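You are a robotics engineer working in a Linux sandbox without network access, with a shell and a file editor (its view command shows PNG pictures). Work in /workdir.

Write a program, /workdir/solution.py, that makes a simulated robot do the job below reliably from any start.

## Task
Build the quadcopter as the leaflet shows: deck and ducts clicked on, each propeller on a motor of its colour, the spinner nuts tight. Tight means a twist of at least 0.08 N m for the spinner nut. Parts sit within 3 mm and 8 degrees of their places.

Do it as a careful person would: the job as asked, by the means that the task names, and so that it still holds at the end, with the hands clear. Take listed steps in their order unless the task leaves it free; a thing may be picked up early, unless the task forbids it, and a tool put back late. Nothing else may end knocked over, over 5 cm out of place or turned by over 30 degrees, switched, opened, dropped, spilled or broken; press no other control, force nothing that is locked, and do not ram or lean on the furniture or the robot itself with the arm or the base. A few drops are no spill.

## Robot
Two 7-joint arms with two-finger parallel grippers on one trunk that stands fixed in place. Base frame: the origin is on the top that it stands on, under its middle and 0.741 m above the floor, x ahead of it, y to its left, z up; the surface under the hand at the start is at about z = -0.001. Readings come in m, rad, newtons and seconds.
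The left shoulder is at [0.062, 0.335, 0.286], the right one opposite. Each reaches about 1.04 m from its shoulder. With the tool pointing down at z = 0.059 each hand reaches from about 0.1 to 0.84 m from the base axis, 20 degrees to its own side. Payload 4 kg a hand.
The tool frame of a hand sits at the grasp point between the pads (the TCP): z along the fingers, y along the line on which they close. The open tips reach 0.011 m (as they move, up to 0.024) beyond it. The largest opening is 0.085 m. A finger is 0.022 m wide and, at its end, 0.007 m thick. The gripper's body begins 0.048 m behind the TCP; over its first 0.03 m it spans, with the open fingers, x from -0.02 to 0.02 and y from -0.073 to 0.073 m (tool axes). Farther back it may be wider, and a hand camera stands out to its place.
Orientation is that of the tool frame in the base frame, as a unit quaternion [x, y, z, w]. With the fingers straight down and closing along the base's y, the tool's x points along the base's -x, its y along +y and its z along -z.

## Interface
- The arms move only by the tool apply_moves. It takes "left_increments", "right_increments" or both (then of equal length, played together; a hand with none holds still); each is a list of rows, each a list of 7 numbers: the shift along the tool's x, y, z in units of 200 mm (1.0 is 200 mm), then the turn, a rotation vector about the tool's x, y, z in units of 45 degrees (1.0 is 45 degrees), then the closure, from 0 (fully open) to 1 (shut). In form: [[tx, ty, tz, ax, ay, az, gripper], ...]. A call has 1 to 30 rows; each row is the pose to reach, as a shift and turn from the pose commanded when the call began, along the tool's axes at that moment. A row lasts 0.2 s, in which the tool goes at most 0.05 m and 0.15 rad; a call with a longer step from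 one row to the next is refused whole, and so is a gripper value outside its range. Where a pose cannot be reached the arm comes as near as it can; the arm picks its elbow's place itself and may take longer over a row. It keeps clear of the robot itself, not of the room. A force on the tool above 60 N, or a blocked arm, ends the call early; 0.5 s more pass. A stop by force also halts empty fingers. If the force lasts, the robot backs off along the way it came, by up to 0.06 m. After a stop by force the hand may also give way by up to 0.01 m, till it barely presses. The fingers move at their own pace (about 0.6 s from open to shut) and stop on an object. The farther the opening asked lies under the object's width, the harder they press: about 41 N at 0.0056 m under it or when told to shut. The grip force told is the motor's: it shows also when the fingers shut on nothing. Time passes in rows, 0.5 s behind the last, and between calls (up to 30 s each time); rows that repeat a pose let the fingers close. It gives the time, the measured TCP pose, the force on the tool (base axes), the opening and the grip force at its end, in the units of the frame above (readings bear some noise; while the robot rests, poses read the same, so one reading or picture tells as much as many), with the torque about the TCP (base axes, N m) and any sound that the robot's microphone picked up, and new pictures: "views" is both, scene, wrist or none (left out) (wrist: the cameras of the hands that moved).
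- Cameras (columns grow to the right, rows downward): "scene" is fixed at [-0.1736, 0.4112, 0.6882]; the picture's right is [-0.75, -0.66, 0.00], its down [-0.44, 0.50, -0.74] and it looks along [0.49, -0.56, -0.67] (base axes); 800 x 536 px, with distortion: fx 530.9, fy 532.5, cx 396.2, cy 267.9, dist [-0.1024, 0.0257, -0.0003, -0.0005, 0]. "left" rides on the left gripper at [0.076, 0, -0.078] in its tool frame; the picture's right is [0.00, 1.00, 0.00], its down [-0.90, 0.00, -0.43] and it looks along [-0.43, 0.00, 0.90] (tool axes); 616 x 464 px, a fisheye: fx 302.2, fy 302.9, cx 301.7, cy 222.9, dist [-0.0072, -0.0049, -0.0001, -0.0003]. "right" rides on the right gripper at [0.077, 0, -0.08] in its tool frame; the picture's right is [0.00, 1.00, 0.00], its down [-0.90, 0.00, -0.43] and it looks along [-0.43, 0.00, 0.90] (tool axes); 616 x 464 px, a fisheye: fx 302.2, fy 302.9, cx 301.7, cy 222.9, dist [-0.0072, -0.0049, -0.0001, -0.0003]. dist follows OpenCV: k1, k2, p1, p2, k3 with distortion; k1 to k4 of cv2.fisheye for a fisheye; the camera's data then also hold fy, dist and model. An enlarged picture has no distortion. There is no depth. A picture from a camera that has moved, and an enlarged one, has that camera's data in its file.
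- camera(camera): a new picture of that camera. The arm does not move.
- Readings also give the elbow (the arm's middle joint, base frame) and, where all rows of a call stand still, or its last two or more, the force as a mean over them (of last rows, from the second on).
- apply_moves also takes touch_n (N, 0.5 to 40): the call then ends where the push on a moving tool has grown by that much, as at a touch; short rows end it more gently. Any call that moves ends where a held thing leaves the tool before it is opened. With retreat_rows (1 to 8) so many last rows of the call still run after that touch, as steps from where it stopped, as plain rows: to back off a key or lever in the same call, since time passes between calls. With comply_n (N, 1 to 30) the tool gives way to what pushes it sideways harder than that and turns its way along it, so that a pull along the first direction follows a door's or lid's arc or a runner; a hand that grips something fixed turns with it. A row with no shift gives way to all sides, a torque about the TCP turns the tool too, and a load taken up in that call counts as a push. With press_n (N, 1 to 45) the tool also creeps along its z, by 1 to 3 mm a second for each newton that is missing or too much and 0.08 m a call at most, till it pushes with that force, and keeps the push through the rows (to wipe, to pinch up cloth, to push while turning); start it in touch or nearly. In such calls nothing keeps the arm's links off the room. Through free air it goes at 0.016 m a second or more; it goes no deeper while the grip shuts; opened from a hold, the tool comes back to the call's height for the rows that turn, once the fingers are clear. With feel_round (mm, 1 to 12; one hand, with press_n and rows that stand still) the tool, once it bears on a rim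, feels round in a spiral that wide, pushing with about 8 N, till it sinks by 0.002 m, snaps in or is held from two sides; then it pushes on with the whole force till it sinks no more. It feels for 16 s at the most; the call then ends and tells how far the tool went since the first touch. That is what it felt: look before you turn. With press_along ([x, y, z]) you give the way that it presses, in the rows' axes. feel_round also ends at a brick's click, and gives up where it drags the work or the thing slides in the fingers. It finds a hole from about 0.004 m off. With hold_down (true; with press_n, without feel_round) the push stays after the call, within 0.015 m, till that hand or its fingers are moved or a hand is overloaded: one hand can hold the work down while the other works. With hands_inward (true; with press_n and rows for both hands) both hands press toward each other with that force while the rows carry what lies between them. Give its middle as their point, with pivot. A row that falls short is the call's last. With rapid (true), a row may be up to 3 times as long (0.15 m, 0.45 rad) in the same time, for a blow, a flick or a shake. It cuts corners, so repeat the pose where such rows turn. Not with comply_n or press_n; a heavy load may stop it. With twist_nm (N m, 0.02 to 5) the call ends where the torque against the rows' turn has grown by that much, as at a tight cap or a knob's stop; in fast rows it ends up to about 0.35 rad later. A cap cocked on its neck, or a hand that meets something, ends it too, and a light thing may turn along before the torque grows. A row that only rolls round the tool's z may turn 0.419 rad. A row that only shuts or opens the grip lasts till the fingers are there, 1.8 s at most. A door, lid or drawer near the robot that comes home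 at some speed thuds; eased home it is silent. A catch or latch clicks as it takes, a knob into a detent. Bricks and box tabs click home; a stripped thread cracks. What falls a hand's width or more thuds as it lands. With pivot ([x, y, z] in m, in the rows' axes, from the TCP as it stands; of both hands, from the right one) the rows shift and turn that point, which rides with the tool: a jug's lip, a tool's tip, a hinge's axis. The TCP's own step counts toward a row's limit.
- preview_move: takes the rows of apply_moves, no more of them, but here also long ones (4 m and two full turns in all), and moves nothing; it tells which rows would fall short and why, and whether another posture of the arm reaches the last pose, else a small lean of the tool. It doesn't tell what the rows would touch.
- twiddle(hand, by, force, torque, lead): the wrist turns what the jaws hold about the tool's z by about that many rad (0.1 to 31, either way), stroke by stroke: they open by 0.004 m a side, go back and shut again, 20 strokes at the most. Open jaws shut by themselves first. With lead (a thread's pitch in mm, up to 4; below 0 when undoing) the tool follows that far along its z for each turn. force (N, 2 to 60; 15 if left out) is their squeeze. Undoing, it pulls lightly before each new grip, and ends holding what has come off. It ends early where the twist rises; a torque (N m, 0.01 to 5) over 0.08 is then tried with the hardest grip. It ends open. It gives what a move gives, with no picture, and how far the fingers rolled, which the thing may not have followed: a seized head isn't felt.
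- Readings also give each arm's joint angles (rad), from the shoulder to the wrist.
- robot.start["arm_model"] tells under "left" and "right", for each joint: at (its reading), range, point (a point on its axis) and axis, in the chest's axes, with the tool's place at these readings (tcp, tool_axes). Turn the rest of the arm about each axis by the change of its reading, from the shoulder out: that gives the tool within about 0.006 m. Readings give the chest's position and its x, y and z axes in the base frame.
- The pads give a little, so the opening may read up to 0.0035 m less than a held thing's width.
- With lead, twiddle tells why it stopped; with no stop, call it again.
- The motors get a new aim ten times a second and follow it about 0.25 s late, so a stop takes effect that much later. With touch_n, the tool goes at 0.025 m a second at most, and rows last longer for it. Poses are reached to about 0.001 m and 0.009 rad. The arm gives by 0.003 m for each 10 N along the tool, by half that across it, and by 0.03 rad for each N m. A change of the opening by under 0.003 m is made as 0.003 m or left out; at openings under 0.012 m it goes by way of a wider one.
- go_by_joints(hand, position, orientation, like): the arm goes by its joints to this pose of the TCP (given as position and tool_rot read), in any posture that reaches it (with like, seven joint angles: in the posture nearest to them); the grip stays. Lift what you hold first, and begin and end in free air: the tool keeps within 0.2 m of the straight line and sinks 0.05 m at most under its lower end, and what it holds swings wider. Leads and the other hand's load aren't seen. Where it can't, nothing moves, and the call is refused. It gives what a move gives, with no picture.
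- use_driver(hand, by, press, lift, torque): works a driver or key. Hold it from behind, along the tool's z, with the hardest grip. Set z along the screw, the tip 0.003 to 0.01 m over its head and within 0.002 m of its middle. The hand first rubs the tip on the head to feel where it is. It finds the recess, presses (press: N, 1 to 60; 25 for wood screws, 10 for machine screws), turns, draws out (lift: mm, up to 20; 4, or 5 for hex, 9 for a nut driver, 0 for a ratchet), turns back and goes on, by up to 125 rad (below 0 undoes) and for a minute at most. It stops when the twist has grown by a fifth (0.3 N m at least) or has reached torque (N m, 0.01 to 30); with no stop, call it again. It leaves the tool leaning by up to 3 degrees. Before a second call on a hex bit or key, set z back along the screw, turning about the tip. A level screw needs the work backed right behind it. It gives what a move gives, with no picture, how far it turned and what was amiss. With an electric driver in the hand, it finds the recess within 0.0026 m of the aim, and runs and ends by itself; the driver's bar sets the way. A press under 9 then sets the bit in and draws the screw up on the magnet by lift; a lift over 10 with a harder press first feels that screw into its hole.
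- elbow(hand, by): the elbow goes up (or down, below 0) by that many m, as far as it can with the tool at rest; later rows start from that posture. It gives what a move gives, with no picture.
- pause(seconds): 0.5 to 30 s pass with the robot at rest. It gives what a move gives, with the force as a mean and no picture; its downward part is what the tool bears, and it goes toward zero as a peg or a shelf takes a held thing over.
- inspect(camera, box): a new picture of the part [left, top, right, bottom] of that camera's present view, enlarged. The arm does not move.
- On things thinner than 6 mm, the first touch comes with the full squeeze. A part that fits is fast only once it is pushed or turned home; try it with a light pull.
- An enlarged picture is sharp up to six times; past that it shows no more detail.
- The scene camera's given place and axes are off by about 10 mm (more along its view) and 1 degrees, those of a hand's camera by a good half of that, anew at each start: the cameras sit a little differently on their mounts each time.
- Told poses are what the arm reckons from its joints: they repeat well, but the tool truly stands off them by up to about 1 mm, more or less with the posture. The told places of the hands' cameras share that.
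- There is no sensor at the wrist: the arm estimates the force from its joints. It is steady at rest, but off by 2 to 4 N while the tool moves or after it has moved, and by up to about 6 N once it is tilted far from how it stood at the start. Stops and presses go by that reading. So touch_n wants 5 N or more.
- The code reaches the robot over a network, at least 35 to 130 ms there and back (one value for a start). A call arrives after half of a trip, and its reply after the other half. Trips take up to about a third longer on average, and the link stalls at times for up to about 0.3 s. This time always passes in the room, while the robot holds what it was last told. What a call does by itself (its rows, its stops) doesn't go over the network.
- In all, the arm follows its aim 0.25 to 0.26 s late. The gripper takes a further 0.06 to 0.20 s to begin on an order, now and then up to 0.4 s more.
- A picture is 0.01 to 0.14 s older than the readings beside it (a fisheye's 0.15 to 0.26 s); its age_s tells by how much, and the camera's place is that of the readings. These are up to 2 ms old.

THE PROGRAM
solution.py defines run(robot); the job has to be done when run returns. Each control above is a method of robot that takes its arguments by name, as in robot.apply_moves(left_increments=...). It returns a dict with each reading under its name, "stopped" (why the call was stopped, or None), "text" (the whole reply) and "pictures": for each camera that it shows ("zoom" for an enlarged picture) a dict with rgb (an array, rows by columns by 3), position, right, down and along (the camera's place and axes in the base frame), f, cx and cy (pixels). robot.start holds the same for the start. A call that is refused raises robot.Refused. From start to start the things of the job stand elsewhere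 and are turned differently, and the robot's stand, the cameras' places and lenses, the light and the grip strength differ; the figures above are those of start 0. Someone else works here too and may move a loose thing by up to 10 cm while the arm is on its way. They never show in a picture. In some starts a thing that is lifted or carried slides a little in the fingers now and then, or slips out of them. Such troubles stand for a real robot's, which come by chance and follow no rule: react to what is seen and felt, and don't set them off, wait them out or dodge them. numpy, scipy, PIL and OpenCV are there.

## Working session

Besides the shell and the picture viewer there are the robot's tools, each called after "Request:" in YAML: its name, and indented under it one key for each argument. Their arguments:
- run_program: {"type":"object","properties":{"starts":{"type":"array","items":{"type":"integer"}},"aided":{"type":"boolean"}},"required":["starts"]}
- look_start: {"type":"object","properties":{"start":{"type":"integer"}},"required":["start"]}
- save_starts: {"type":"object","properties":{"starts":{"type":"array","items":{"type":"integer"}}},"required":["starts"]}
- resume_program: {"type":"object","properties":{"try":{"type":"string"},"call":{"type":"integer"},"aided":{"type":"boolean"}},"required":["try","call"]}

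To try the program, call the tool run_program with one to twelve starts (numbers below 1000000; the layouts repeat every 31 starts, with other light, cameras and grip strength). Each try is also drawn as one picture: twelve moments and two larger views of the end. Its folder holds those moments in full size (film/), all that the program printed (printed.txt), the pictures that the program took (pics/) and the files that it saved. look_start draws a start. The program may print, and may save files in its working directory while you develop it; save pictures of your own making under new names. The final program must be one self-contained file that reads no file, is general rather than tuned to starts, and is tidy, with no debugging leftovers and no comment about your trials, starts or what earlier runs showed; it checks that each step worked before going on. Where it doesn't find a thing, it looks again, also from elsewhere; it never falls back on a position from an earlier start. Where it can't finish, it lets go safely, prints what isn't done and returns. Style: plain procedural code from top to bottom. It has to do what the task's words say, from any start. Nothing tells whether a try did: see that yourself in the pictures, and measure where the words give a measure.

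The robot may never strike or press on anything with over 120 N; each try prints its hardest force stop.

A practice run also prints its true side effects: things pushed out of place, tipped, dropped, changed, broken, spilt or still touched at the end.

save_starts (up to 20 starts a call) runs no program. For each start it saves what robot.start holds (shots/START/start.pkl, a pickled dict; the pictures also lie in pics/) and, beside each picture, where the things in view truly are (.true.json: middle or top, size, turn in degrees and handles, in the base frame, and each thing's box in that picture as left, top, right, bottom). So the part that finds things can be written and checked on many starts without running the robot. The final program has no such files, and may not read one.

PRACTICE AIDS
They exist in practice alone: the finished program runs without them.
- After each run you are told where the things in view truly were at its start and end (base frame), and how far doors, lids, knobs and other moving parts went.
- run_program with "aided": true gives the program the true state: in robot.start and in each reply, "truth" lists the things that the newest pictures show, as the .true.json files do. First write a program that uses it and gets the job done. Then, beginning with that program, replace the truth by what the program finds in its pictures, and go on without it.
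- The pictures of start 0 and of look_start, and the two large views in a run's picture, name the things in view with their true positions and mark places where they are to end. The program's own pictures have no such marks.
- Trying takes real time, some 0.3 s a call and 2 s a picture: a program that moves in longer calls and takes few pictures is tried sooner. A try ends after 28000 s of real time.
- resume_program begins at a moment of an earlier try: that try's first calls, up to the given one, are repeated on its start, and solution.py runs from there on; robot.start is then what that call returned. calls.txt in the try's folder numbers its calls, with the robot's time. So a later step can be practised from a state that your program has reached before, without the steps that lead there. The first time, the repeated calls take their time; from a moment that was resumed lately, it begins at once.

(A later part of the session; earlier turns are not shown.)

```bash
cd /workdir && cat src/j_main* dev/dbg.py ed.py build.py off.py lg.sh dryall.sh worlds.txt
```

```text
# ---------------------------------------------------------------- building

def put_away(hand):
    """Frees a hand: what it holds goes back on the table, and what has slipped out is noted as lost."""
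    arm = world["arms"][hand]
    for _ in range(2):
        if arm["load"] and holding(hand):
            thing, held = arm["load"]
            glide(hand, shift(0, 0, 25) @ tool_pose(hand), step=6)
            rest = min(KINDS[thing["kind"]]["rests"], key=lambda rest: angle_between(rest[2, :3], thing["source"][2, :3]) + rest[2, 3] / 99)
            way = {"hand": hand, "tool": inverse(held), "width": arm["width"], "cost": 0.0}
            plan = None if thing["kind"] == "frame" else plan_shift(thing, rest, bool, [way])
            set_down(hand, plan["target"] if plan else thing["source"])
    if arm["load"] and holding(hand):
        glide(hand, shift(0, 0, arm["table"] - middle_of(arm["load"][0])[2]) @ tool_pose(hand), step=4, touch_n=6)
    if arm["load"]:
        let_go(hand, "lost", back=45 * holding(hand))


def relocate(thing, plan):
    """Takes a part to another place on the table."""
    if plan is None:
        return False
    done = pick(thing, plan) and set_down(plan["hand"], plan["target"])
    put_away(plan["hand"])
    return done


def clear_away(thing):
    return relocate(thing, plan_handier(thing, can_stand_up))


def settle_frame():
    """Sees to it that the frame stands where all its seats can be worked on; False while that is not yet so."""
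    frame = things_of("frame")[0]
    world["site"] = frame["pose"]
    sites = building_sites()
    if not sites or sites[0] is frame["pose"]:
        return True
    ways = ways_to_pick(frame, frame["pose"], False)[:6]
    for site in sites[:40]:
        blockers = in_the_way("frame", site)
        plans = plan_setting(frame, ways, [site])
        if ways and (blockers or plans):
            world["site"] = site
            clear_away(blockers[0]) if blockers else relocate(frame, plans[0])
            return False
    return True


def check_seat(hand, thing, seat):
    """Measures a part that has been let go on the frame: its distance from its seat, or None if it is not over it."""
    frame, model = things_of("frame")[0], KINDS[thing["kind"]]["model"]
    if not keep_to_frame(hand):
        return None
    thing["pose"] = place = frame["pose"] @ seat
    spread = (0.3, 0.3, 2, 0.3, 0.3, 5) if thing["kind"] == "nut" else (1, 1, 1 if KINDS[thing["kind"]]["press"] else 0.1, 2, 2, 5)
    starts = [shift(0, 0, z) @ place for z in (0, 3, 6)[:3 if thing["kind"] == "nut" else 1]]
    found = best_fit(model, starts, [portrait(hand, model, place, 8)], spread, others=neighbours(thing), reaches=(2, 1.5, 0.9, 0.55, 0.35))
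    if agrees(found):
        thing["pose"] = found["pose"]
    elif not sight(hand, thing, 10):
        thing["state"] = "lost"
    distance, angle = gap(thing["pose"], place)
    aside = np.linalg.norm((thing["pose"] - place)[:2, 3])
    if KINDS[thing["kind"]]["symmetry"] > 4:
        angle = angle_between(thing["pose"][:3, 2], Z)
    return distance if thing["state"] != "lost" and aside < 2.5 and angle < 6 * DEG else None


def make_fast(hand, thing, seat):
    """Lets go of a part in its seat, presses it home or screws it down where that is asked, and checks it."""
    name, frame = thing["kind"], things_of("frame")[0]
    fast = tighten(hand) if name == "nut" else world["snapped"] or not KINDS[name]["press"]
    grasp = inverse(frame["pose"]) @ tool_pose(hand)
    let_go(hand, "loose")
    for _ in range(4):
        distance = check_seat(hand, thing, seat)
        if distance is None or fast and distance < 2.5:
            return distance is not None
        if name == "nut":
            fast = arrive(hand, frame["pose"] @ grasp, 3) and tighten(hand)
            grasp = inverse(frame["pose"]) @ tool_pose(hand)
            glide(hand, shift(0, 0, 45) @ tool_pose(hand), step=6)
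        elif KINDS[name]["press"]:
            hand, fast = press_home(name, seat), world["snapped"]
            if hand is None:
                break
    return False


def mount(thing, plan):
    """Picks a part up, sets it into its seat and makes it fast."""
    hand, seat = plan["hand"], plan["target"]
    for _ in range(3 if pick(thing, plan) else 0):
        if holding(hand) and insert(hand, shift(0, 0, THREAD if thing["kind"] == "nut" else 0) @ seat):
            if make_fast(hand, thing, seat):
                thing.update(state="seated", on_frame=seat, pose=things_of("frame")[0]["pose"] @ seat)
            break
        if holding(hand):
            look_round(things_of("frame")[0])
    put_away(hand)
    return thing["state"] == "seated"


def make_room(parts):
    """Clears the way to parts that no hand can get at: first the leaflet beside them, then their neighbours."""
    depths = [middle_of(thing) @ world["room"]["axes"][:, 0] for thing in parts]
    if world["slot"] is None and max(depths, default=0) > world["room"]["back"] - LEAFLET - 20 and slide_leaflet():
        return True
    world["taken"] += [(place_of(thing), 130) for thing in parts]
    near = [(distance_to(KINDS[other["kind"]]["model"], other["pose"], middle_of(thing)[None])[0], other)
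            for thing in parts for other in things_of(None, "loose") if other is not thing and other["kind"] != "frame"]
    return any(distance < 125 and clear_away(other) for distance, other in sorted(near, key=lambda entry: entry[0]))


def advance(jobs):
    """Does the next thing that brings one of a step's jobs on; a job that is done leaves the list."""
    if things_of(None, "lost"):
        find_lost()
    frame = things_of("frame")[0]
    if frame["state"] == "lost" or not settle_frame():
        return
    jobs.sort(key=lambda job: (1, 0, 2)[min(2, len(in_the_way(job[0], frame["pose"] @ job[1])))])
    name, seat = jobs[0]
    jobs.append(jobs.pop(0))
    blockers = sorted(in_the_way(name, frame["pose"] @ seat), key=lambda thing: thing["kind"] == name)
    if (len(blockers) > 1 or blockers and blockers[0]["kind"] != name) and clear_away(blockers[0]):
        return
    parts = [thing for thing in blockers if thing["kind"] == name] or things_of(name, "loose")
    plans = [(thing, plan_seating(thing, seat)) for thing in parts]
    plans = sorted((entry for entry in plans if entry[1]), key=lambda entry: entry[1]["cost"])
    if plans:
        if mount(*plans[0]):
            jobs.pop()
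            world["taken"].clear()
        return
    for thing in sorted(parts, key=lambda thing: len(thing["failures"]) - can_stand_up(thing)):
        plan = plan_handier(thing, lambda moved: plan_seating(moved, seat))
        if plan:
            if relocate(thing, plan):
                jobs.insert(0, jobs.pop())
            elif len(thing["failures"]) % 3 == 2 and thing["state"] == "loose":
                make_room([thing])
            return
    make_room(parts)


def build():
    """Works through the leaflet's steps; returns the titles of the parts that are not on."""
    steps = [list(step) for step in STEPS]
    survey()
    for jobs in steps if any(arm["calibrated"] for arm in world["arms"].values()) else ():
        for _ in range(8 + 7 * len(jobs)):
            if jobs:
                advance(jobs)
        if jobs:
            break
    return [KINDS[name]["title"] for jobs in steps for name, _ in jobs]


def run(robot):
    set_up(robot)
    missing = build()
    for hand in sorted(HANDS, key=lambda hand: world["arms"][hand]["parked"]):
        park(hand)
    print("Not fitted: " + ", ".join(missing) + "." if missing else "The quadcopter is built.")
import time as _time, pickle as _pickle, traceback as _tb
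np.set_printoptions(suppress=True, precision=2, linewidth=170)
_D = dict(n=0, depth=0, calls=0, truth=[], t0=_time.time(), last=None)
_NAMES = {'orange propeller': 'orange', 'small camera': 'camera', 'quadcopter frame': 'frame', 'spinner nut': 'nut', 'flight battery': 'battery',
          'flight board': 'board', 'propeller duct': 'duct', 'battery deck': 'deck', 'green propeller': 'green'}
def _p(*a):
    with open('log.txt', 'a') as f: f.write('  ' * _D['depth'] + ' '.join(str(x) for x in a) + '\n')
def _ps(p): return f"{p[:3,3]} yaw {yaw_of(p)/DEG:.1f} tilt {np.degrees(np.arccos(np.clip(p[2,2],-1,1))):.1f}"
def _fmt(a):
    if isinstance(a, np.ndarray): return _ps(a) if a.shape == (4, 4) else str(a)[:80]
    if isinstance(a, dict):
        if 'kind' in a and 'pose' in a: return f"<{a['kind']} {a.get('state')} {_fmt(a['pose'])}>"
        if 'hand' in a and 'cost' in a: return f"<plan {a['hand']} w{a['width']} o{a['opening']} cost {a['cost']:.2f} hold {_ps(a['tool'])} target {_ps(a['target']) if 'target' in a else ''}>"
        return '{..}'
    if callable(a): return 'fn'
    return str(a)[:80]
def _overlay(v, items, text=''):
    im = (255 * (v['rgb'][:, :, ::-1] / 255.) ** 0.7).astype(np.uint8).copy()
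    for m, p, o in items:
        P, N = contours(m, p, v, o)
        for u in project(v, P): cv2.circle(im, (int(u[0] * 8), int(u[1] * 8)), 9, (255, 0, 255), -1, cv2.LINE_AA, 3)
    cv2.putText(im, text, (5, 20), 0, 0.6, (0, 0, 0), 3); cv2.putText(im, text, (5, 20), 0, 0.6, (255, 255, 255), 1)
    return im
_fit = fit
def fit(model, pose, views, spread, axes=HERE, others=(), **k):
    r = _fit(model, pose, views, spread, axes, others, **k); r['_dbg'] = (model, views, others, pose); return r
_agrees = agrees
def agrees(found, *a, **k):
    ok = _agrees(found, *a, **k)
    if '_dbg' in found and found is not _D['last']:
        _D['last'] = found; _D['n'] += 1
        model, views, others, first = found['_dbg']
        name = next((n for n in KINDS if KINDS[n]['model'] is model), 'frame+')
        text = f"{_D['n']} {name} e{found['edges']:.2f} c{found['colours']:.2f} {'ok' if ok else 'NO'}"
        _p('fit', text, _ps(found['pose']), 'moved', found['pose'][:3, 3] - first[:3, 3])
        cv2.imwrite(f"f{_D['n']:03d}.jpg", _overlay(views[-1], [(model, found['pose'], others)], text), [1, 85])
    return ok
def _wrap(name):
    f = globals()[name]
    def g(*a, **k):
        t = _time.time()
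        _p(f"> {name}", *[_fmt(x) for x in a], *[f"{n}={_fmt(x)}" for n, x in k.items()], f"[call {_D['calls']} t {world['readings'].get('time_s')}]")
        _D['depth'] += 1
        try: r = f(*a, **k)
        finally: _D['depth'] -= 1
        extra = ''
        if name == 'sight_load' and r: extra = 'held ' + _ps(world['arms'][a[0]]['load'][1])
        _p(f"< {name}", _fmt(r), extra, f"({_time.time()-t:.1f}s)")
        return r
    globals()[name] = g
for _n in 'calibrate pick set_down insert plan_seating plan_shift sight_load let_go travel adopt press_home tighten check_seat survey find look_round fit_part clear_away steady_frame'.split():
    if _n in globals(): _wrap(_n)
class _Robot:
    def __init__(s, r): s.r = r; s.start = r.start; s.Refused = r.Refused
    def __getattr__(s, n):
        def g(**k):
            try: r = getattr(s.r, n)(**k)
            except s.Refused as e: _p('REFUSED', n, e); raise
            _D['calls'] += 1
            if r.get('truth'): _D['truth'] = r['truth']
            extra = [l for l in r['text'].split('\n') if l and not l.startswith(('time_s', 'left_', 'right_', 'chest', 'truth', 'left joints', 'right joints', 'stops so far', 'hardest press', 'head pan'))]
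            opts = {a: b for a, b in k.items() if 'increments' not in a}
            if n not in ('inspect', 'camera') and (extra or r['stopped'] or (opts and n != 'go_by_joints')):
                h = k.get('hand') or ('left' if 'left_increments' in k else 'right')
                _p(f"#{_D['calls']} {n} {opts if n!='go_by_joints' else ''} pos", 1000 * np.array(r.get(h + '_position', [0])), 'F', r.get(h + '_wrist_force'), 'M', r.get(h + '_moment'), 'open', r.get(h + '_opening'), r.get(h + '_grasp_force'), 'STOP' if r['stopped'] else '', extra)
            return r
        return g
def _save_world(name):
    for t in world['things']: t.pop('view', None)
    _pickle.dump({k: v for k, v in world.items() if k not in ('robot', 'views')}, open(name, 'wb'))
def _snap(hand, name, centre=None, radius=110):
    v = close_up(hand, middle_of(things_of('frame')[0]) if centre is None else centre, radius)
    cv2.imwrite(name + '.jpg', _overlay(v, [], name), [1, 88])
def _truth_pose(t, table=None):
    k = _NAMES[t['name']]; c = 1000 * np.array(t['centre']); foot = 1000 * t['foot_top_z'][0]
    p = shift(c[0], c[1], foot) @ turn(Z * t['yaw'] * DEG)
    if k == 'nut' and t['tilt'] > 45: p = p @ KINDS['nut']['rests'][0]
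    if k == 'camera': p = p @ shift(0, 5.5, 0)
    return k, p
def _load_world(robot, path):
    world.clear(); world.update(_pickle.load(open(path, 'rb'))); world['robot'] = robot; world['views'] = []
    note(robot.start)
_D['zooms'] = []
_recognise = recognise
def recognise(view, thing, spot):
    t = _time.time(); r = _recognise(view, thing, spot); _p('recognise', view['hand'], thing['kind'], spot, r, f'{_time.time()-t:.1f}s')
    _D['zooms'].append((thing['kind'], spot, r, {k: v for k, v in view.items() if k != 'masks'}))
    return r
for _n in 'look_at reconsider sweep mount relocate put_away find_lost building_sites'.split(): _wrap(_n)
def _report():
    _p('TIME', world['readings'].get('time_s'), 'calls', _D['calls'], 'real', round(_time.time() - _D['t0']))
    for t in world['things']: _p('THING', t['kind'], t['state'], _ps(t['pose']) if t['pose'] is not None else '')
    for h, a in world['arms'].items(): _p('ARM', h, a['calibrated'], a['error'][:3, 3], 1000 * rotvec_of(a['error']), round(a['table'], 2))
    if world['room']: _p('ROOM', {k: round(float(v)) for k, v in world['room'].items() if np.ndim(v) == 0}, yaw_of(world['room']['axes']) / DEG)
def _map(name):
    R = world['room']; im = np.zeros((*CELLS.shape[:2], 3), np.uint8); best = np.full(CELLS.shape[:2], 1e9)
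    for v in world['views']:
        d = np.where(v['seen'], np.linalg.norm((CELLS - v['pose'][:3, 3])[..., :2], axis=2), 1e9); m = d < best; best[m] = d[m]
        im[m] = sample(v['rgb'], v['pixels'])[m][:, ::-1]
    im = cv2.resize(im, None, fx=2, fy=2)
    def line(mask, col):
        cv2.drawContours(im, cv2.findContours(cv2.resize(mask.astype(np.uint8), None, fx=2, fy=2, interpolation=0), cv2.RETR_LIST, 1)[0], -1, col, 1)
    line(R['inside'], (255, 255, 0)); line(R['clutter'] == 0, (0, 0, 255))
    P = lambda p: tuple(int(x) for x in (2 * (p - CELLS[0, 0]) / CELL)[1::-1])
    for t in things_of(None, 'loose', 'seated'): cv2.circle(im, P(middle_of(t)), int(KINDS[t['kind']]['radius'] / 2) + 2, (0, 255, 0), 1)
    for v in world['views']: cv2.drawMarker(im, P(v['pose'][:3, 3]), (255, 255, 255) if v['hand'] == 'right' else (255, 0, 255), 0, 8)
    im = im[::-1, ::-1][30:560, 40:].copy(); cv2.putText(im, name + ' ' + ' '.join(t['kind'] for t in things_of(None, 'lost')), (5, 20), 0, 0.6, (255, 255, 255), 1)
    cv2.imwrite(name + '.png', im); return im
_run = run
def run(robot):
    try: _run(_Robot(robot))
    except Exception: _p(_tb.format_exc()); raise
    finally:
        _report(); _map('map_end')
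_survey = survey
def survey():
    _survey(); _report(); _map('map'); _save_world('world.pkl')
    _pickle.dump(dict(views=[{k: v for k, v in w.items() if k not in ('masks', 'pixels', 'weight')} for w in world['views']], zooms=_D['zooms'][:0]), open('survey.pkl', 'wb'))
_advance = advance
def advance(jobs):
    _p('==== ADVANCE', [j[0] for j in jobs], 'call', _D['calls']); _advance(jobs)
_check_seat = check_seat
def check_seat(hand, thing, seat):
    r = _check_seat(hand, thing, seat)
    if _D['last']: _p('SEAT', thing['kind'], r, _ps(inverse(things_of('frame')[0]['pose'] @ seat) @ _D['last']['pose']))
    return r
_swing = swing
def swing(hand, joints, pose=None):
    j, t, c = joints_of(hand), world['readings']['time_s'], _D['calls']
    t0 = world['robot'].r.pause(seconds=0.5)['time_s'] if _D.get('timing') else t
    r = _swing(hand, joints, pose)
    if _D['calls'] == c + 1 and (_D.get('timing') or np.abs(joints_of(hand) - joints).max() > 0.1):
        _p('SWING', hand, 'delta', joints - j, 'max %.2f' % np.abs(joints - j).max(), 'time %.1f' % (world['readings']['time_s'] - t0), 'joint err %.3f' % np.abs(joints_of(hand) - joints).max(), 'pose err', '' if pose is None else np.round(gap(pose, tool_pose(hand)), 3))
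    return r
def sub(f, *pairs):
    p='/workdir/src/'+f+'.py' if '/' not in f else '/workdir/'+f; s=open(p).read()
    for a,b in zip(pairs[::2],pairs[1::2]):
        assert s.count(a)==1,(f,s.count(a),a)
        s=s.replace(a,b)
    open(p,'w').write(s)
def fn(f, name, text):
    import re
    p='/workdir/src/'+f+'.py'; s=open(p).read()
    a=s.index('def '+name+'('); m=re.search(r'\n\n\n(?=\S)',s[a:]); b=a+m.start() if m else len(s.rstrip('\n'))
    s=s[:a]+text.strip('\n')+s[b:] if text else s[:a].rstrip('\n')+s[b:]
    open(p,'w').write(s)
import sys,glob
s=''.join(open(f).read() for f in sorted(glob.glob('/workdir/src/*.py')))
for d in sys.argv[1:]: s+='\n\n'+open(f'/workdir/dev/{d}.py').read()
open('/workdir/solution.py','w').write(s)
compile(s,'solution.py','exec');print(len(s.splitlines()),'lines')
import pickle,glob,json,sys,time
exec(''.join(open(f).read() for f in sorted(glob.glob('/workdir/src/*.py'))))
class FakeRobot:
    class Refused(Exception):pass
    def __init__(s,n): s.start=pickle.load(open(f'/workdir/shots/{n}/start.pkl','rb'))
NAMES = {'orange propeller': 'orange', 'small camera': 'camera', 'quadcopter frame': 'frame', 'spinner nut': 'nut', 'flight battery': 'battery',
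          'flight board': 'board', 'propeller duct': 'duct', 'battery deck': 'deck', 'green propeller': 'green'}
np.set_printoptions(suppress=True, precision=2, linewidth=170)
def truth_pose(t):
    k = NAMES[t['name']]; c = 1000 * np.array(t['centre']); foot = 1000 * t['foot_top_z'][0]
    p = shift(c[0], c[1], foot) @ turn(Z * t['yaw'] * DEG)
    if k == 'nut' and t['tilt'] > 45: p = p @ KINDS['nut']['rests'][0]
    if k == 'camera': p = p @ shift(0, 5.5, 0)
    return k, p
def truth(n):
    out={}
    for f in glob.glob(f'/workdir/shots/{n}/pics/*.true.json'):
        for t in json.load(open(f))['things']: out[(t['name'],tuple(t['centre']))]=t
    return list(out.values())
def ps(p): return f"{p[:3,3]} yaw {yaw_of(p)/DEG:.1f} tilt {np.degrees(np.arccos(np.clip(p[2,2],-1,1))):.1f}"
#!/bin/bash
# usage: lg.sh [run-dir-pattern]
d=$(ls -d /workdir/runs/*$1* | tail -1); echo $d
grep -v "[<>] travel.*\(True\|call\)\|> plan_\|adopt\|go_by\|let_go\|> sight_load" $d/log.txt | sed 's/apply_moves //; s/M \[[^]]*\] //; s/; the commanded pose.*//; s/the force on the tool changed by as much as was asked/touch/; s/  */ /g'
export OMP_NUM_THREADS=1 OPENBLAS_NUM_THREADS=1; cd /workdir; cat worlds.txt | xargs -P2 -n1 timeout 400 python3 dry.py 2>&1
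runs/017_start0
runs/017_start1
runs/017_start2
runs/017_start3
runs/020_start4
runs/017_start5
runs/020_start6
runs/017_start7
runs/020_start8
runs/020_start9
runs/020_start10
runs/020_start11
runs/020_start12
runs/020_start15
runs/020_start16
runs/020_start17
runs/020_start18
runs/019_start19
```

```bash
cd /workdir && cat src/b_shapes* src/c_parts* src/d_vision*
```

```text
# ---------------------------------------------------------------- solid models

def new_model():
    return {"solids": [], "edges": [], "limbs": [], "patches": [], "mirror": False}


def outline(sx, sy, corner, pitch):
    """Points round a rectangle with rounded corners, and their outward normals."""
    points, normals = [], []
    core = np.array([sx / 2 - corner, sy / 2 - corner, 0])
    arc = max(3, round(corner * PI / 2 / pitch)) if corner > 1.3 else 0
    for k in range(4):
        normal = np.round([np.cos(k * PI / 2), np.sin(k * PI / 2), 0])
        along = np.cross(Z, normal)
        count = int(2 * abs(core @ along) / pitch + 0.3)
        for t in (np.arange(count) + 0.5) / max(count, 1) * 2 - 1:
            points.append(core * (normal + t * along) + corner * normal)
            normals.append(normal)
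        for a in (k + (np.arange(arc) + 0.5) / max(arc, 1)) * PI / 2:
            normals.append(np.array([np.cos(a), np.sin(a), 0]))
            points.append(core * (normal + along) + corner * normals[-1])
    return np.array(points), np.array(normals)


def add_edge(model, at, point, side_a, side_b, fillet=0.0):
    """One sample of the edge between two faces with the normals side_a and side_b."""
    core = apply(at, point - fillet * (side_a + side_b))
    model["edges"].append(np.r_[core, at[:3, :3] @ side_a, at[:3, :3] @ side_b, fillet])


def add_loop(model, at, sx, sy, corner, z, up=1, out=1, fillet=0.0, pitch=2.5):
    for point, normal in zip(*outline(sx, sy, corner, pitch)):
        add_edge(model, at, point + z * Z, up * Z, out * normal, fillet)


def add_limb(model, at, centre, radius, slope=0.0):
    """A ring of a smooth surface: it adds to the outline wherever the view grazes it."""
    for side in (-1, 1):
        model["limbs"].append(np.r_[apply(at, centre), at[:3, 2], radius, slope, side])


def add_solid(model, at, sx, sy, corner, z0, z1, wall=1e3):
    model["solids"].append((inverse(at), sx / 2 - corner, sy / 2 - corner, corner, z0, z1, wall))


def add_patch(model, at, point, normal, colour):
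    model["patches"].append(np.r_[apply(at, point), at[:3, :3] @ normal, COLOURS.index(colour)])


def add_prism(model, at, sx, sy, corner, z0, z1, colour=None, wall=1e3, fillet=0.0, pitch=2.5):
    """An upright prism with rounded corners; with a wall it is hollow."""
    add_solid(model, at, sx, sy, corner, z0 + 0.6 * fillet, z1 - 0.6 * fillet, wall)
    for z, up in ((z0, -1), (z1, 1)):
        add_loop(model, at, sx, sy, corner, z, up, 1, fillet, pitch)
        if wall < sx:
            add_loop(model, at, sx - 2 * wall, sy - 2 * wall, max(corner - wall, 0), z, up, -1, 0, pitch)
    count = int((z1 - z0 - 2 * fillet) / min(pitch, 2.5) + 0.3)
    levels = z0 + fillet + (np.arange(count) + 0.5) / max(count, 1) * (z1 - z0 - 2 * fillet)
    for i, j in itertools.product((-1, 1), repeat=2) if sx > 2 * corner else [(0, 0)]:
        for z in levels:
            add_limb(model, at, [i * (sx / 2 - corner), j * (sy / 2 - corner), z], corner)
    if colour:
        for point, normal in zip(*outline(sx, sy, corner, 2 * pitch)):
            add_patch(model, at, point + (z0 + z1) / 2 * Z, normal, colour)
            add_patch(model, at, point + z1 * Z - min(wall / 2, 1.5, sx / 8) * normal, Z, colour)
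            if wall < sx:
                add_patch(model, at, point + (z0 + z1) / 2 * Z - wall * normal, -normal, colour)


def add_round(model, at, diameter, z0, z1, colour=None, **more):
    add_prism(model, at, diameter, diameter, diameter / 2, z0, z1, colour, **more)


def finished(model):
    for key, width in (("edges", 10), ("limbs", 9), ("patches", 7)):
        model[key] = np.array(model[key]).reshape(-1, width)
    return model


def hidden(points, eye, bodies):
    """Which points are covered, seen from the eye, by the bodies (pairs of model and pose)."""
    covered = np.zeros(len(points), bool)
    steps = np.linspace(0, 1, 9)
    for model, pose in bodies:
        local = apply(inverse(pose), np.vstack([points, eye]))
        for at, hx, hy, corner, z0, z1, wall in model["solids"]:
            p = apply(at, local)
            p, ray = p[:-1], p[-1] - p[:-1]
            ends = (np.array([[z0], [z1]]) - p[:, 2]) / (ray[:, 2] + 1e-9)
            t0, t1 = np.clip(ends.min(0), 0, 1), np.clip(ends.max(0), 0, 1)
            t = t0[:, None] + (t1 - t0)[:, None] * steps
            dx = np.abs(p[:, :1] + t * ray[:, :1]) - hx
            dy = np.abs(p[:, 1:2] + t * ray[:, 1:2]) - hy
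            depth = corner - np.hypot(np.maximum(dx, 0), np.maximum(dy, 0)) - np.minimum(np.maximum(dx, dy), 0)
            covered |= (t1 > t0) & (depth.max(1) > 0) & (depth.min(1) < wall)
    return covered


def all_contours(model, eye):
    """Every contour sample in the model's axes: place, normal across the view, way out, and if it faces the eye."""
    edges, limbs = model["edges"], model["limbs"]
    core, a, b, fillet = edges[:, :3], edges[:, 3:6], edges[:, 6:9], edges[:, 9:]
    ray = unit(eye - core)
    facing_a, facing_b = (a * ray).sum(1), (b * ray).sum(1)
    normal = unit(np.cross(np.cross(a, b), ray))
    normal *= np.where((normal * (a + b)).sum(1) < 0, -1, 1)[:, None]
    crease = (facing_a > 0) & (facing_b > 0)
    out = np.where(crease[:, None], unit(a + b), normal)
    facing = (np.maximum(facing_a, facing_b) > 0) & ~(crease & (np.minimum(facing_a, facing_b) < 0.1))
    centre, axis, radius, slope, side = limbs[:, :3], limbs[:, 3:6], limbs[:, 6:7], limbs[:, 7:8], limbs[:, 8:]
    height = ((eye - centre) * axis).sum(1, keepdims=True)
    across = eye - centre - height * axis
    cos = (radius - slope * height) / (np.linalg.norm(across, axis=1, keepdims=True) + 1e-9)
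    sin = side * np.sqrt(np.clip(1 - cos ** 2, 0, 1))
    radial = cos * unit(across) + sin * np.cross(axis, unit(across))
    limb_normal = unit(radial + slope * axis)
    return (np.vstack([core + fillet * out, centre + radius * radial]), np.vstack([normal, limb_normal]),
            np.vstack([out, limb_normal]), np.r_[facing, np.abs(cos[:, 0]) < 0.9])


def contours(model, pose, view, others=()):
    """The contour samples that a view can see, and their normals, in the base frame."""
    eye = view["pose"][:3, 3]
    points, normals, out, facing = all_contours(model, apply(inverse(pose), eye))
    probes = apply(pose, (points + 0.25 * out)[facing])
    points, normals = apply(pose, points[facing]), normals[facing] @ pose[:3, :3].T
    seen = in_picture(view, project(view, points), 6)
    seen &= ~hidden(probes + 0.5 * unit(eye - probes), eye, [(model, pose), *others, *view["bodies"]])
    return points[seen], normals[seen]


# ---------------------------------------------------------------- the kit

HUES = {"red": (-15, 30, 0.55), "orange": (38, 70, 0.9), "yellow": (72, 98, 0.85), "green": (108, 140, 0.6),
        "board": (128, 168, 0.28), "teal": (166, 205, 0.3), "blue": (208, 265, 0.3)}
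COLOURS = [*HUES, "grey", "wood"]
WOOD = np.array([0.19, -0.38])
HERE = np.eye(4)
MOTORS = [(68, 50, "orange"), (-68, 50, "green"), (-68, -50, "orange"), (68, -50, "green")]


def frame_model():
    model = new_model()
    add_prism(model, shift(0, -4), 44, 124, 3, 9, 12, "grey", fillet=1.0, pitch=5)
    for x, y, colour in MOTORS:
        at, i, j = shift(x, y), np.sign(x), np.sign(y)
        add_round(model, at, 34, 9, 12, fillet=1.0, pitch=5)
        add_prism(model, at @ turn(Z * np.arctan2(32 * j, 50 * i)) @ shift(-35), 50, 14.8, 0, 9, 12, fillet=1.0, pitch=5)
        add_round(model, at, 21.9, 12, 24.8, colour)
        add_solid(model, at, 18.4, 18.4, 9.2, 24.8, 27.1)
        add_loop(model, at, 18.5, 18.5, 9.25, 27.1)
        for point in outline(12, 12, 6, 3)[0]:
            add_patch(model, at, point + 27.1 * Z, Z, colour)
        add_solid(model, at, 4.6, 4.6, 2.3, 27.1, 42.3)
        add_loop(model, at, 4.8, 4.8, 2.4, 43.0, fillet=1.4)
        for z in (37, 38, 39, 40, 41):
            add_limb(model, at, z * Z, 2.45)
        add_round(model, shift(15 * i, 4 + 34 * j), 6.3, 12, 37.9, "blue")
        add_round(model, shift(15 * i, 4 + 34 * j), 3.8, 37.9, 42.7)
        add_round(model, shift(15.25 * i, 4 + 15.25 * j), 6.2, 12, 15.6, "red")
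        add_round(model, shift(15.25 * i, 4 + 15.25 * j), 2.8, 15.6, 22.7)
    add_tray(model, shift(0, -52), 20, 17, 12, 12, 19.7)
    return finished(model)


def add_tray(model, at, sx, sy, base, floor, top):
    """Four walls with a lead-in round a pocket of sx by sy."""
    add_solid(model, at, sx + 6.2, sy + 6.2, 0, base - 1, floor)
    add_solid(model, at, sx + 6.2, sy + 6.2, 0, floor, top - 1.25, 3.1)
    add_solid(model, at, sx + 6.2, sy + 6.2, 0, floor, top, 1.5)
    add_loop(model, at, sx + 6.2, sy + 6.2, 0, top)
    add_loop(model, at, sx + 6.2, sy + 6.2, 0, base + 0.3, -1)
    add_loop(model, at, sx, sy, 0, top - 1.25, 1, -1)
    add_loop(model, at, sx, sy, 0, floor + 0.3, -1, -1)


def camera_model():
    model = new_model()
    add_prism(model, HERE, 18.9, 16, 1, 0, 28, "yellow", fillet=1.0, pitch=1.5)
    add_round(model, shift(0, 0, 19) @ turn(X * PI / 2), 13.3, 8, 19, "grey", pitch=2)
    return finished(model)


def board_model():
    model = new_model()
    add_prism(model, HERE, 38, 38, 3.2, 0, 1.9, "board", pitch=2)
    add_solid(model, HERE, 21.5, 22, 0, 1.9, 6.7)
    add_loop(model, HERE, 21.8, 22, 0, 2.2, -1)
    for i, j in itertools.product((-1, 1), repeat=2):
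        add_loop(model, shift(15.25 * i, 15.25 * j), 3.8, 3.8, 1.9, 1.9, 1, -1)
        for z in (4, 6, 8, 10, 12):
            add_limb(model, HERE, [10.3 * i, 10.6 * j, z], 0.45)
    for x in (-10, -6, -2, 2, 6, 10):
        add_solid(model, shift(x), 1.4, 22, 0, 6.7, 14.1)
        add_loop(model, shift(x), 1.4, 22, 0, 14.1, pitch=4.5)
        add_patch(model, shift(x), 14.1 * Z, Z, "grey")
    return finished(model)


def deck_model():
    model = new_model()
    add_prism(model, HERE, 42.1, 80.1, 3.3, 0, 2.5, "grey")
    add_tray(model, HERE, 31, 53, 2.5, 4.2, 13.75)
    for i, j in itertools.product((-1, 1), repeat=2):
        add_loop(model, shift(15 * i, 34 * j), 4.6, 4.6, 2.3, 2.5, 1, -1)
    for point in outline(34, 56, 0, 6)[0]:
        add_patch(model, HERE, point + 13.75 * Z, Z, "grey")
    return finished(model)


def battery_model():
    model = new_model()
    add_prism(model, HERE, 30.1, 52, 1.75, 0, 28, fillet=1.75)
    for j in (-1, 1):
        for x in range(-12, 13, 3):
            add_edge(model, HERE, np.array([x, 11.7 * j, 28.1]), Z, j * Y)
        for a, y in itertools.product((-9, 0, 9), (15, 22)):
            add_patch(model, HERE, [a, j * y, 28], Z, "red")
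            add_patch(model, HERE, [a, j * 26, y - 4], j * Y, "red")
            for i in (-1, 1):
                add_patch(model, HERE, [15 * i, j * y, 14 + a], i * X, "red")
        for a in (-9, 0, 9):
            add_patch(model, HERE, [a, 9 * j, 28], Z, "grey")
            add_patch(model, HERE, [15 * j, a, 20], j * X, "grey")
    return finished(model)


def duct_model():
    model = new_model()
    add_solid(model, HERE, 84, 84, 42, 0, 12, 1.9)
    add_solid(model, HERE, 85, 85, 42.5, 12, 22, 1.2)
    add_solid(model, HERE, 87, 87, 43.5, 22, 26.5, 1.2)
    add_loop(model, HERE, 88, 88, 44, 26.9, pitch=3.5)
    add_loop(model, HERE, 80, 80, 40, 0, -1, -1, pitch=3.5)
    add_loop(model, HERE, 84, 84, 42, 0, -1, pitch=3.5)
    add_round(model, HERE, 30, 0, 6.6, "teal", wall=3.65, pitch=2)
    for point, normal in zip(*outline(86, 86, 43, 10)):
        add_patch(model, HERE, point + 26.9 * Z, Z, "teal")
        add_patch(model, HERE, point + 14 * Z - 2 * normal, -normal, "teal")
    for k in range(4):
        add_prism(model, turn(Z * k * PI / 2) @ shift(27.5), 26, 6, 0, 0.2, 3.4, "teal", pitch=3)
    return finished(model)


def propeller_model(colour, twist):
    model = new_model()
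    add_round(model, HERE, 13.95, 0, 8.3, colour, pitch=1.2)
    add_loop(model, HERE, 5.1, 5.1, 2.55, 8.3, 1, -1, pitch=1)
    for k in range(2):
        at = turn(Z * k * PI) @ shift(21.3, 0, 4.1) @ turn(X * twist)
        add_solid(model, at, 33, 10, 5, -0.5, 0)
        for a in np.arange(-130, 131, 10) * DEG:
            add_edge(model, at, np.array([17 * np.cos(a), 6.75 * np.sin(a), 0]), Z,
                     unit(np.array([6.75 * np.cos(a), 17 * np.sin(a), 0])))
        for x, y in itertools.product((-9, -3, 3, 9, 13), (-2.5, 2.5)):
            add_patch(model, at, [x, y, 0.3], Z, colour)
    return finished(model)


def nut_model():
    model = new_model()
    add_round(model, HERE, 16.35, 0, 12, pitch=1.2)
    add_loop(model, HERE, 5.2, 5.2, 2.6, 0, -1, -1)
    for a in np.arange(6, 84, 7) * DEG:
        add_limb(model, HERE, (12 + 9.45 * np.sin(a)) * Z, 7.55 * np.cos(a), 0.8 * np.tan(a))
    for diameter, top in ((14, 14.5), (11.5, 17.5), (7, 20)):
        add_solid(model, HERE, diameter, diameter, diameter / 2, 12, top)
    for normal in outline(8, 8, 4, 2)[1]:
        for radius, z, slope in ((8.2, 3, 0), (8.2, 9, 0), (7.2, 15, 0.3), (5.2, 19, 0.9), (2.6, 20.9, 2.2)):
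            add_patch(model, HERE, radius * normal + z * Z, unit(normal + slope * Z), "grey")
    return finished({**model, "mirror": True})


def grip(axis, width, centre, span, floor, ledge=False, up=Z):
    """Two opposite faces to hold: their middle, half extent (across, up), and the lowest place for the finger tips.

    The floor always counts where the part has a ledge there, and otherwise only when it is set into its seat.
    """
    return {"axis": axis, "width": width, "centre": np.array(centre, float), "span": span, "floor": floor, "ledge": ledge, "up": up}


def nut_grips():
    """A nut is held by its flats, or, where a lying one leaves no room for that, aslant or by its ends."""
    flats = [grip(axis, 16.3, (0, 0, 6), (1.5, 5.5), 3) for axis in outline(8, 8, 4, 2)[1][:6] @ turn(Z * PI / 12)[:3, :3]]
    return flats + [grip(np.cos(a) * Y + np.sin(a) * Z, min(23.2, 16.3 + 9.3 * abs(a)), (0, 0, 9.5), (3, 1.5), 3, up=X)
                    for a in np.r_[-75:0:15, 15:91:15] * DEG]


def kind(title, model, count, symmetry, radius, height, colour, area, grips, rests=(HERE,), lead=0.0, slant=0, press=None):
    """Radius and height bound the part; area bounds its outline on the map; lead is how far it sinks into its
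    seat; slant is how far the hand may lean (degrees) while seating it; rests are the ways it can lie, the usual one first."""
    return {"title": title, "model": model, "count": count, "symmetry": symmetry, "radius": radius, "height": height,
            "colour": colour, "area": area, "grips": grips, "rests": rests, "lead": lead, "slant": slant,
            "press": press}


def lying(rotvec, height, middle):
    return shift(0, 0, height) @ turn(rotvec) @ shift(0, 0, -middle)


KINDS = {
    "duct": kind("duct", duct_model(), 4, 4, 44, 27, "teal", (4500, 12500),
                 [grip(way, 4, 40.5 * way + 16 * Z, (3, 8), 6) for way in outline(8, 8, 4, 2)[1][1::3]], lead=15, press=(36, 3.4)),
    "frame": kind("frame", frame_model(), 1, 1, 102, 44, "grey", (8000, 50000), [grip(X, 44, (0, 0, 10), (8, 2), 4)]),
    "camera": kind("camera", camera_model(), 1, 1, 20, 28, "yellow", (400, 2100),
                   [grip(X, 19, (0, 0, 19), (7, 7), 11), grip(Y, 27.5, (0, -5.7, 19), (4, 4), 11)],
                   [HERE, lying(Y * PI / 2, 9.5, 14), lying(-Y * PI / 2, 9.5, 14), lying(-X * PI / 2, 8, 14), lying(Y * PI, 14, 14)],
                   lead=8, slant=30),
    "board": kind("flight board", board_model(), 1, 2, 26, 14, "grey", (1150, 2900),
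                  [grip(X, 21.6, (0, 0, 9), (10, 4), 5, True), grip(Y, 22, (0, 0, 9), (10, 4), 5, True)], lead=7, slant=20),
    "deck": kind("deck", deck_model(), 1, 2, 45, 14, "grey", (2900, 6000),
                 [grip(X, 37.2, (0, 0, 9), (10, 4), 3.8, True), grip(Y, 59.2, (0, 0, 9), (10, 4), 3.8, True)],
                 lead=5, press=(13, 4.4)),
    "battery": kind("battery", battery_model(), 1, 2, 30, 28, "red", (900, 4800),
                    [grip(X, 30, (0, 0, 19), (9, 7), 14.5), grip(Y, 52, (0, 0, 19), (9, 7), 14.5)],
                    [HERE, lying(Y * PI / 2, 15, 14), lying(X * PI / 2, 26, 14)], lead=9.5, slant=20),
    "orange": kind("orange propeller", propeller_model("orange", 16.7 * DEG), 2, 2, 38, 8.3, "orange", (650, 1900),
                   [grip(Y, 14, (0, 0, 4.5), (2, 3), 1.3)], [shift(0, 0, 16.1), HERE], lead=16.5, slant=40),
    "green": kind("green propeller", propeller_model("green", -16.7 * DEG), 2, 2, 38, 8.3, "green", (650, 1900),
                  [grip(Y, 14, (0, 0, 4.5), (2, 3), 1.3)], [shift(0, 0, 16.1), HERE], lead=16.5, slant=40),
    "nut": kind("spinner nut", nut_model(), 4, 12, 12, 21.4, "grey", (150, 1000), nut_grips(),
                [lying(Y * PI / 2, 8.15, 10.7), HERE], lead=5),
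}
THREAD = 3.6
STEPS = [[("camera", shift(0, -51.3, 12.3)), ("board", shift(0, 4, 16.2))],
         [("deck", shift(0, 4, 38.1))],
         [("battery", shift(0, 4, 43.1))],
         [("duct", shift(x, y, 12)) for x, y, _ in MOTORS],
         [(colour, shift(x, y, 27.6) @ turn(Z * PI / 2)) for x, y, colour in MOTORS],
         [("nut", shift(x, y, 36)) for x, y, _ in MOTORS]]


# ---------------------------------------------------------------- pictures

def project(view, points):
    local = (points - view["pose"][:3, 3]) @ view["pose"][:3, :3]
    x, y, z = local[..., 0], local[..., 1], local[..., 2]
    if view.get("model") == "fisheye":
        r = np.hypot(x, y) + 1e-9
        theta = np.arctan2(r, z)
        scale = theta * np.polyval([*view["dist"][::-1], 1], np.minimum(theta, 1.5) ** 2) / r
    else:
        scale = 1 / np.maximum(z, 1e-3)
    return np.stack([view["cx"] + view["f"] * x * scale, view["cy"] + view.get("fy", view["f"]) * y * scale], -1)


def in_picture(view, pixels, margin=0):
    rows, columns = view["rgb"].shape[:2]
    return ((pixels >= margin) & (pixels <= np.array([columns, rows]) - 1 - margin)).all(-1)


def sample(image, pixels):
    """The image at a two-dimensional array of pixels."""
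    return cv2.remap(image, np.clip(pixels, -9, 9999).astype(np.float32), None, cv2.INTER_LINEAR,
                     borderMode=cv2.BORDER_REPLICATE)


def edge_offsets(view, points, normals, reach):
    """How far along its normal each contour sample finds an edge, and how clear that edge is (0 to 1)."""
    rays = points - view["pose"][:3, 3]
    pixel = np.median(np.linalg.norm(rays, axis=1)) / view["f"]
    step = max(0.7 * pixel, reach / 12)
    count = int(np.ceil(reach / step)) + 3
    offsets = np.arange(-count, count + 1) * step
    image = cv2.GaussianBlur(view["rgb"].astype(np.float32), (0, 0), max(0.8, 0.7 * step / pixel))
    line = points[:, None] + offsets[None, :, None] * normals[:, None]
    along = np.cross(normals, unit(rays))[:, None]
    profile = sum(sample(image, project(view, line + k * along)) for k in (-0.3, 0, 0.3)) / 3 + 14
    change = (profile[:, 2:] - profile[:, :-2]) / ndimage.uniform_filter1d(profile, 15, axis=1)[:, 1:-1]
    light = change.mean(2, keepdims=True)
    strength = np.sqrt(light[..., 0] ** 2 + 3 * ((change - light) ** 2).sum(2))
    before, middle, after, offsets = strength[:, :-2], strength[:, 1:-1], strength[:, 2:], offsets[2:-2]
    clear = middle ** 2 / (middle ** 2 + 0.06 ** 2) * (middle > before) * (middle >= after)
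    best = np.arange(len(points)), (clear * np.sqrt(middle) * np.exp(-(offsets / reach) ** 2)).argmax(1)
    fine = 0.5 * (before - after)[best] / np.minimum((before + after - 2 * middle)[best], -1e-6)
    return offsets[best[1]] + step * np.clip(fine, -0.5, 0.5), clear[best]


def chroma(rgb):
    level = np.log(cv2.GaussianBlur(rgb.astype(np.float32), (0, 0), 0.9) + 4)
    return level[..., [0, 2]] - level[..., [1]]


def colour_mask(view, colour):
    if "masks" not in view:
        a, b = np.moveaxis(chroma(view["rgb"]) - np.float32(view["cast"]), 2, 0)
        hue, depth = (np.degrees(np.arctan2(-b, a)) + 60) % 360 - 60, np.hypot(a, b)
        warm, stray = 0.45 * a - 0.89 * b, np.abs(0.89 * a + 0.45 * b)
        lit = cv2.blur(view["rgb"].max(2), (3, 3)) > 16
        masks = {name: lit & (hue > low) & (hue < high) & (depth > least) for name, (low, high, least) in HUES.items()}
        masks["grey"] = (warm < 0.26) & (depth < 0.33)
        masks["wood"] = lit & (warm > 0.29) & (warm < 0.85) & (stray < 0.14)
        view["masks"] = {name: mask.astype(np.uint8) * 255 for name, mask in masks.items()}
    return view["masks"][colour]


def visible_patches(model, pose, view, others=()):
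    """The places where a part should show its colour; a mirror shows that of the table where it looks down."""
    eye = view["pose"][:3, 3]
    points, normals = apply(pose, model["patches"][:, :3]), model["patches"][:, 3:6] @ pose[:3, :3].T
    rays = unit(eye - points)
    facing = (rays * normals).sum(1)
    seen = (facing > 0.35) & (normals[:, 2] > -0.2) & in_picture(view, project(view, points))
    if model["mirror"]:
        seen &= 2 * facing * normals[:, 2] - rays[:, 2] > 0.3
    seen[seen] = ~hidden((points + 0.5 * normals)[seen], eye, [(model, pose), *others, *view["bodies"]])
    return points[seen], model["patches"][seen, 6].astype(int)


def colour_match(view, points, colours):
    """The share of the patches that show their colour; points holds one row of places for each trial."""
    total = np.zeros(len(points))
    for index in set(colours):
        total += sample(colour_mask(view, COLOURS[index]), project(view, points[:, colours == index])).sum(1) / 255
    return total / max(len(colours), 1)


def edge_directions(view, blur):
    """A picture of the edges' doubled direction, widened by blur pixels so that near misses still score."""
    level = cv2.GaussianBlur(np.log(view["rgb"].astype(np.float32) + 14), (0, 0), blur)
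    light = level.mean(2, keepdims=True)
    level = 0.58 * light + 1.7 * (level - light)
    gx, gy = (cv2.Sobel(level, -1, *order) * (2.5 * blur / 8) for order in ((1, 0), (0, 1)))
    xx, yy, xy = (gx * gx).sum(2), (gy * gy).sum(2), (gx * gy).sum(2)
    peak = cv2.dilate(xx + yy, np.ones((2 * int(2 * blur) + 1,) * 2, np.uint8))
    return (np.stack([xx - yy, 2 * xy], -1) / (np.sqrt(peak * (xx + yy)) + 0.12 ** 2)[..., None]).astype(np.float32)


def search(model, guesses, view, reach, step, axes=(X, Y), others=(), keep=3):
    """Slides each guess over a grid along two axes and returns the poses that suit the picture best."""
    pixel = np.linalg.norm(guesses[0][:3, 3] - view["pose"][:3, 3]) / view["f"]
    directions = edge_directions(view, max(1.0, 0.55 * step / pixel))
    ticks = np.arange(-np.ceil(reach / step), np.ceil(reach / step) + 1) * step
    grid = np.array([a * axes[0] + b * axes[1] for a in ticks for b in ticks if np.hypot(a, b) <= reach + step])[:, None]
    found = []
    for guess in guesses:
        points, normals = contours(model, guess, view, others)
        if len(points) < 12:
            continue
        stride = len(points) // 160 + 1
        points, normals = points[::stride], normals[::stride]
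        nx, ny = unit(project(view, points + normals) - project(view, points)).T
        seen = sample(directions, project(view, points + grid))
        score = np.maximum(seen[..., 0] * (nx * nx - ny * ny) + seen[..., 1] * 2 * nx * ny, 0).mean(1)
        patches, colours = visible_patches(model, guess, view, others)
        score += 0.6 * colour_match(view, patches + grid, colours)
        found.append((score.max(), shift(*grid[score.argmax(), 0]) @ guess))
    best = []
    for _, pose in sorted(found, key=lambda entry: -entry[0]):
        if all(gap(pose, other)[0] > 4 or gap(pose, other)[1] > 20 * DEG for other in best):
            best.append(pose)
        if len(best) == keep:
            break
    return best


def fit(model, pose, views, spread, axes=HERE, others=(), reaches=(1.5, 0.9, 0.55, 0.35)):
    """Draws the model onto the edges in the views. Spread is how far (mm, then degrees) it is expected to move.

    Returns the pose, the shares of the edges and of the colours that agree, and what the pictures alone tell.
    """
    first = pose
    basis = np.kron(np.eye(2), axes[:3, :3])
    prior = basis @ np.diag((np.array(spread) * [1, 1, 1, DEG, DEG, DEG]) ** -2.0) @ basis.T
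    for reach in reaches:
        rows, offsets, clear, scales = [], [], [], []
        for view in views:
            points, normals = contours(model, pose, view, others)
            if len(points) >= 12:
                pixel = np.median(np.linalg.norm(points - view["pose"][:3, 3], axis=1)) / view["f"]
                offset, clarity = edge_offsets(view, points, normals, max(reach, 2.2 * pixel))
                rows.append(np.hstack([normals, np.cross(points - pose[:3, 3], normals)]))
                offsets.append(offset)
                clear.append(clarity)
                scales.append(np.full(len(points), max(reach, 2.2 * pixel)))
        if not rows:
            return {"pose": first, "edges": 0.0, "colours": 0.0, "score": 0.0, "certainty": np.zeros((6, 6))}
        rows, offsets, clear, scales = np.vstack(rows), np.hstack(offsets), np.hstack(clear), np.hstack(scales)
        back = np.r_[first[:3, 3] - pose[:3, 3], rotvec_of(first @ inverse(pose))]
        motion = np.zeros(6)
        for softness in (1, 0.7, 0.5, 0.4, 0.4, 0.4):
            weights = clear / (1 + ((offsets - rows @ motion) / (softness * scales)) ** 2) ** 2 / (0.12 + 0.25 * scales) ** 2
            certainty = rows.T @ (rows * weights[:, None])
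            motion = np.linalg.solve(certainty + prior, rows.T @ (weights * offsets) + prior @ back)
        pose = nudged(pose, motion)
    edges = np.mean((clear > 0.3) * np.exp(-((offsets - rows @ motion) / (0.8 * scales)) ** 2))
    patches = [(view, *visible_patches(model, pose, view, others)) for view in views]
    agreeing = sum(len(colours) * colour_match(view, points[None], colours)[0] for view, points, colours in patches)
    colours = agreeing / max(1, sum(len(entry[2]) for entry in patches))
    return {"pose": pose, "edges": edges, "colours": colours, "score": edges * min(1.0, 0.3 + colours), "certainty": certainty}


def best_fit(model, poses, views, spread, **more):
    fits = [fit(model, pose, views, spread, **more) for pose in poses]
    return max(fits, key=lambda result: result["score"], default={"score": 0.0, "edges": 0.0, "colours": 0.0})
```

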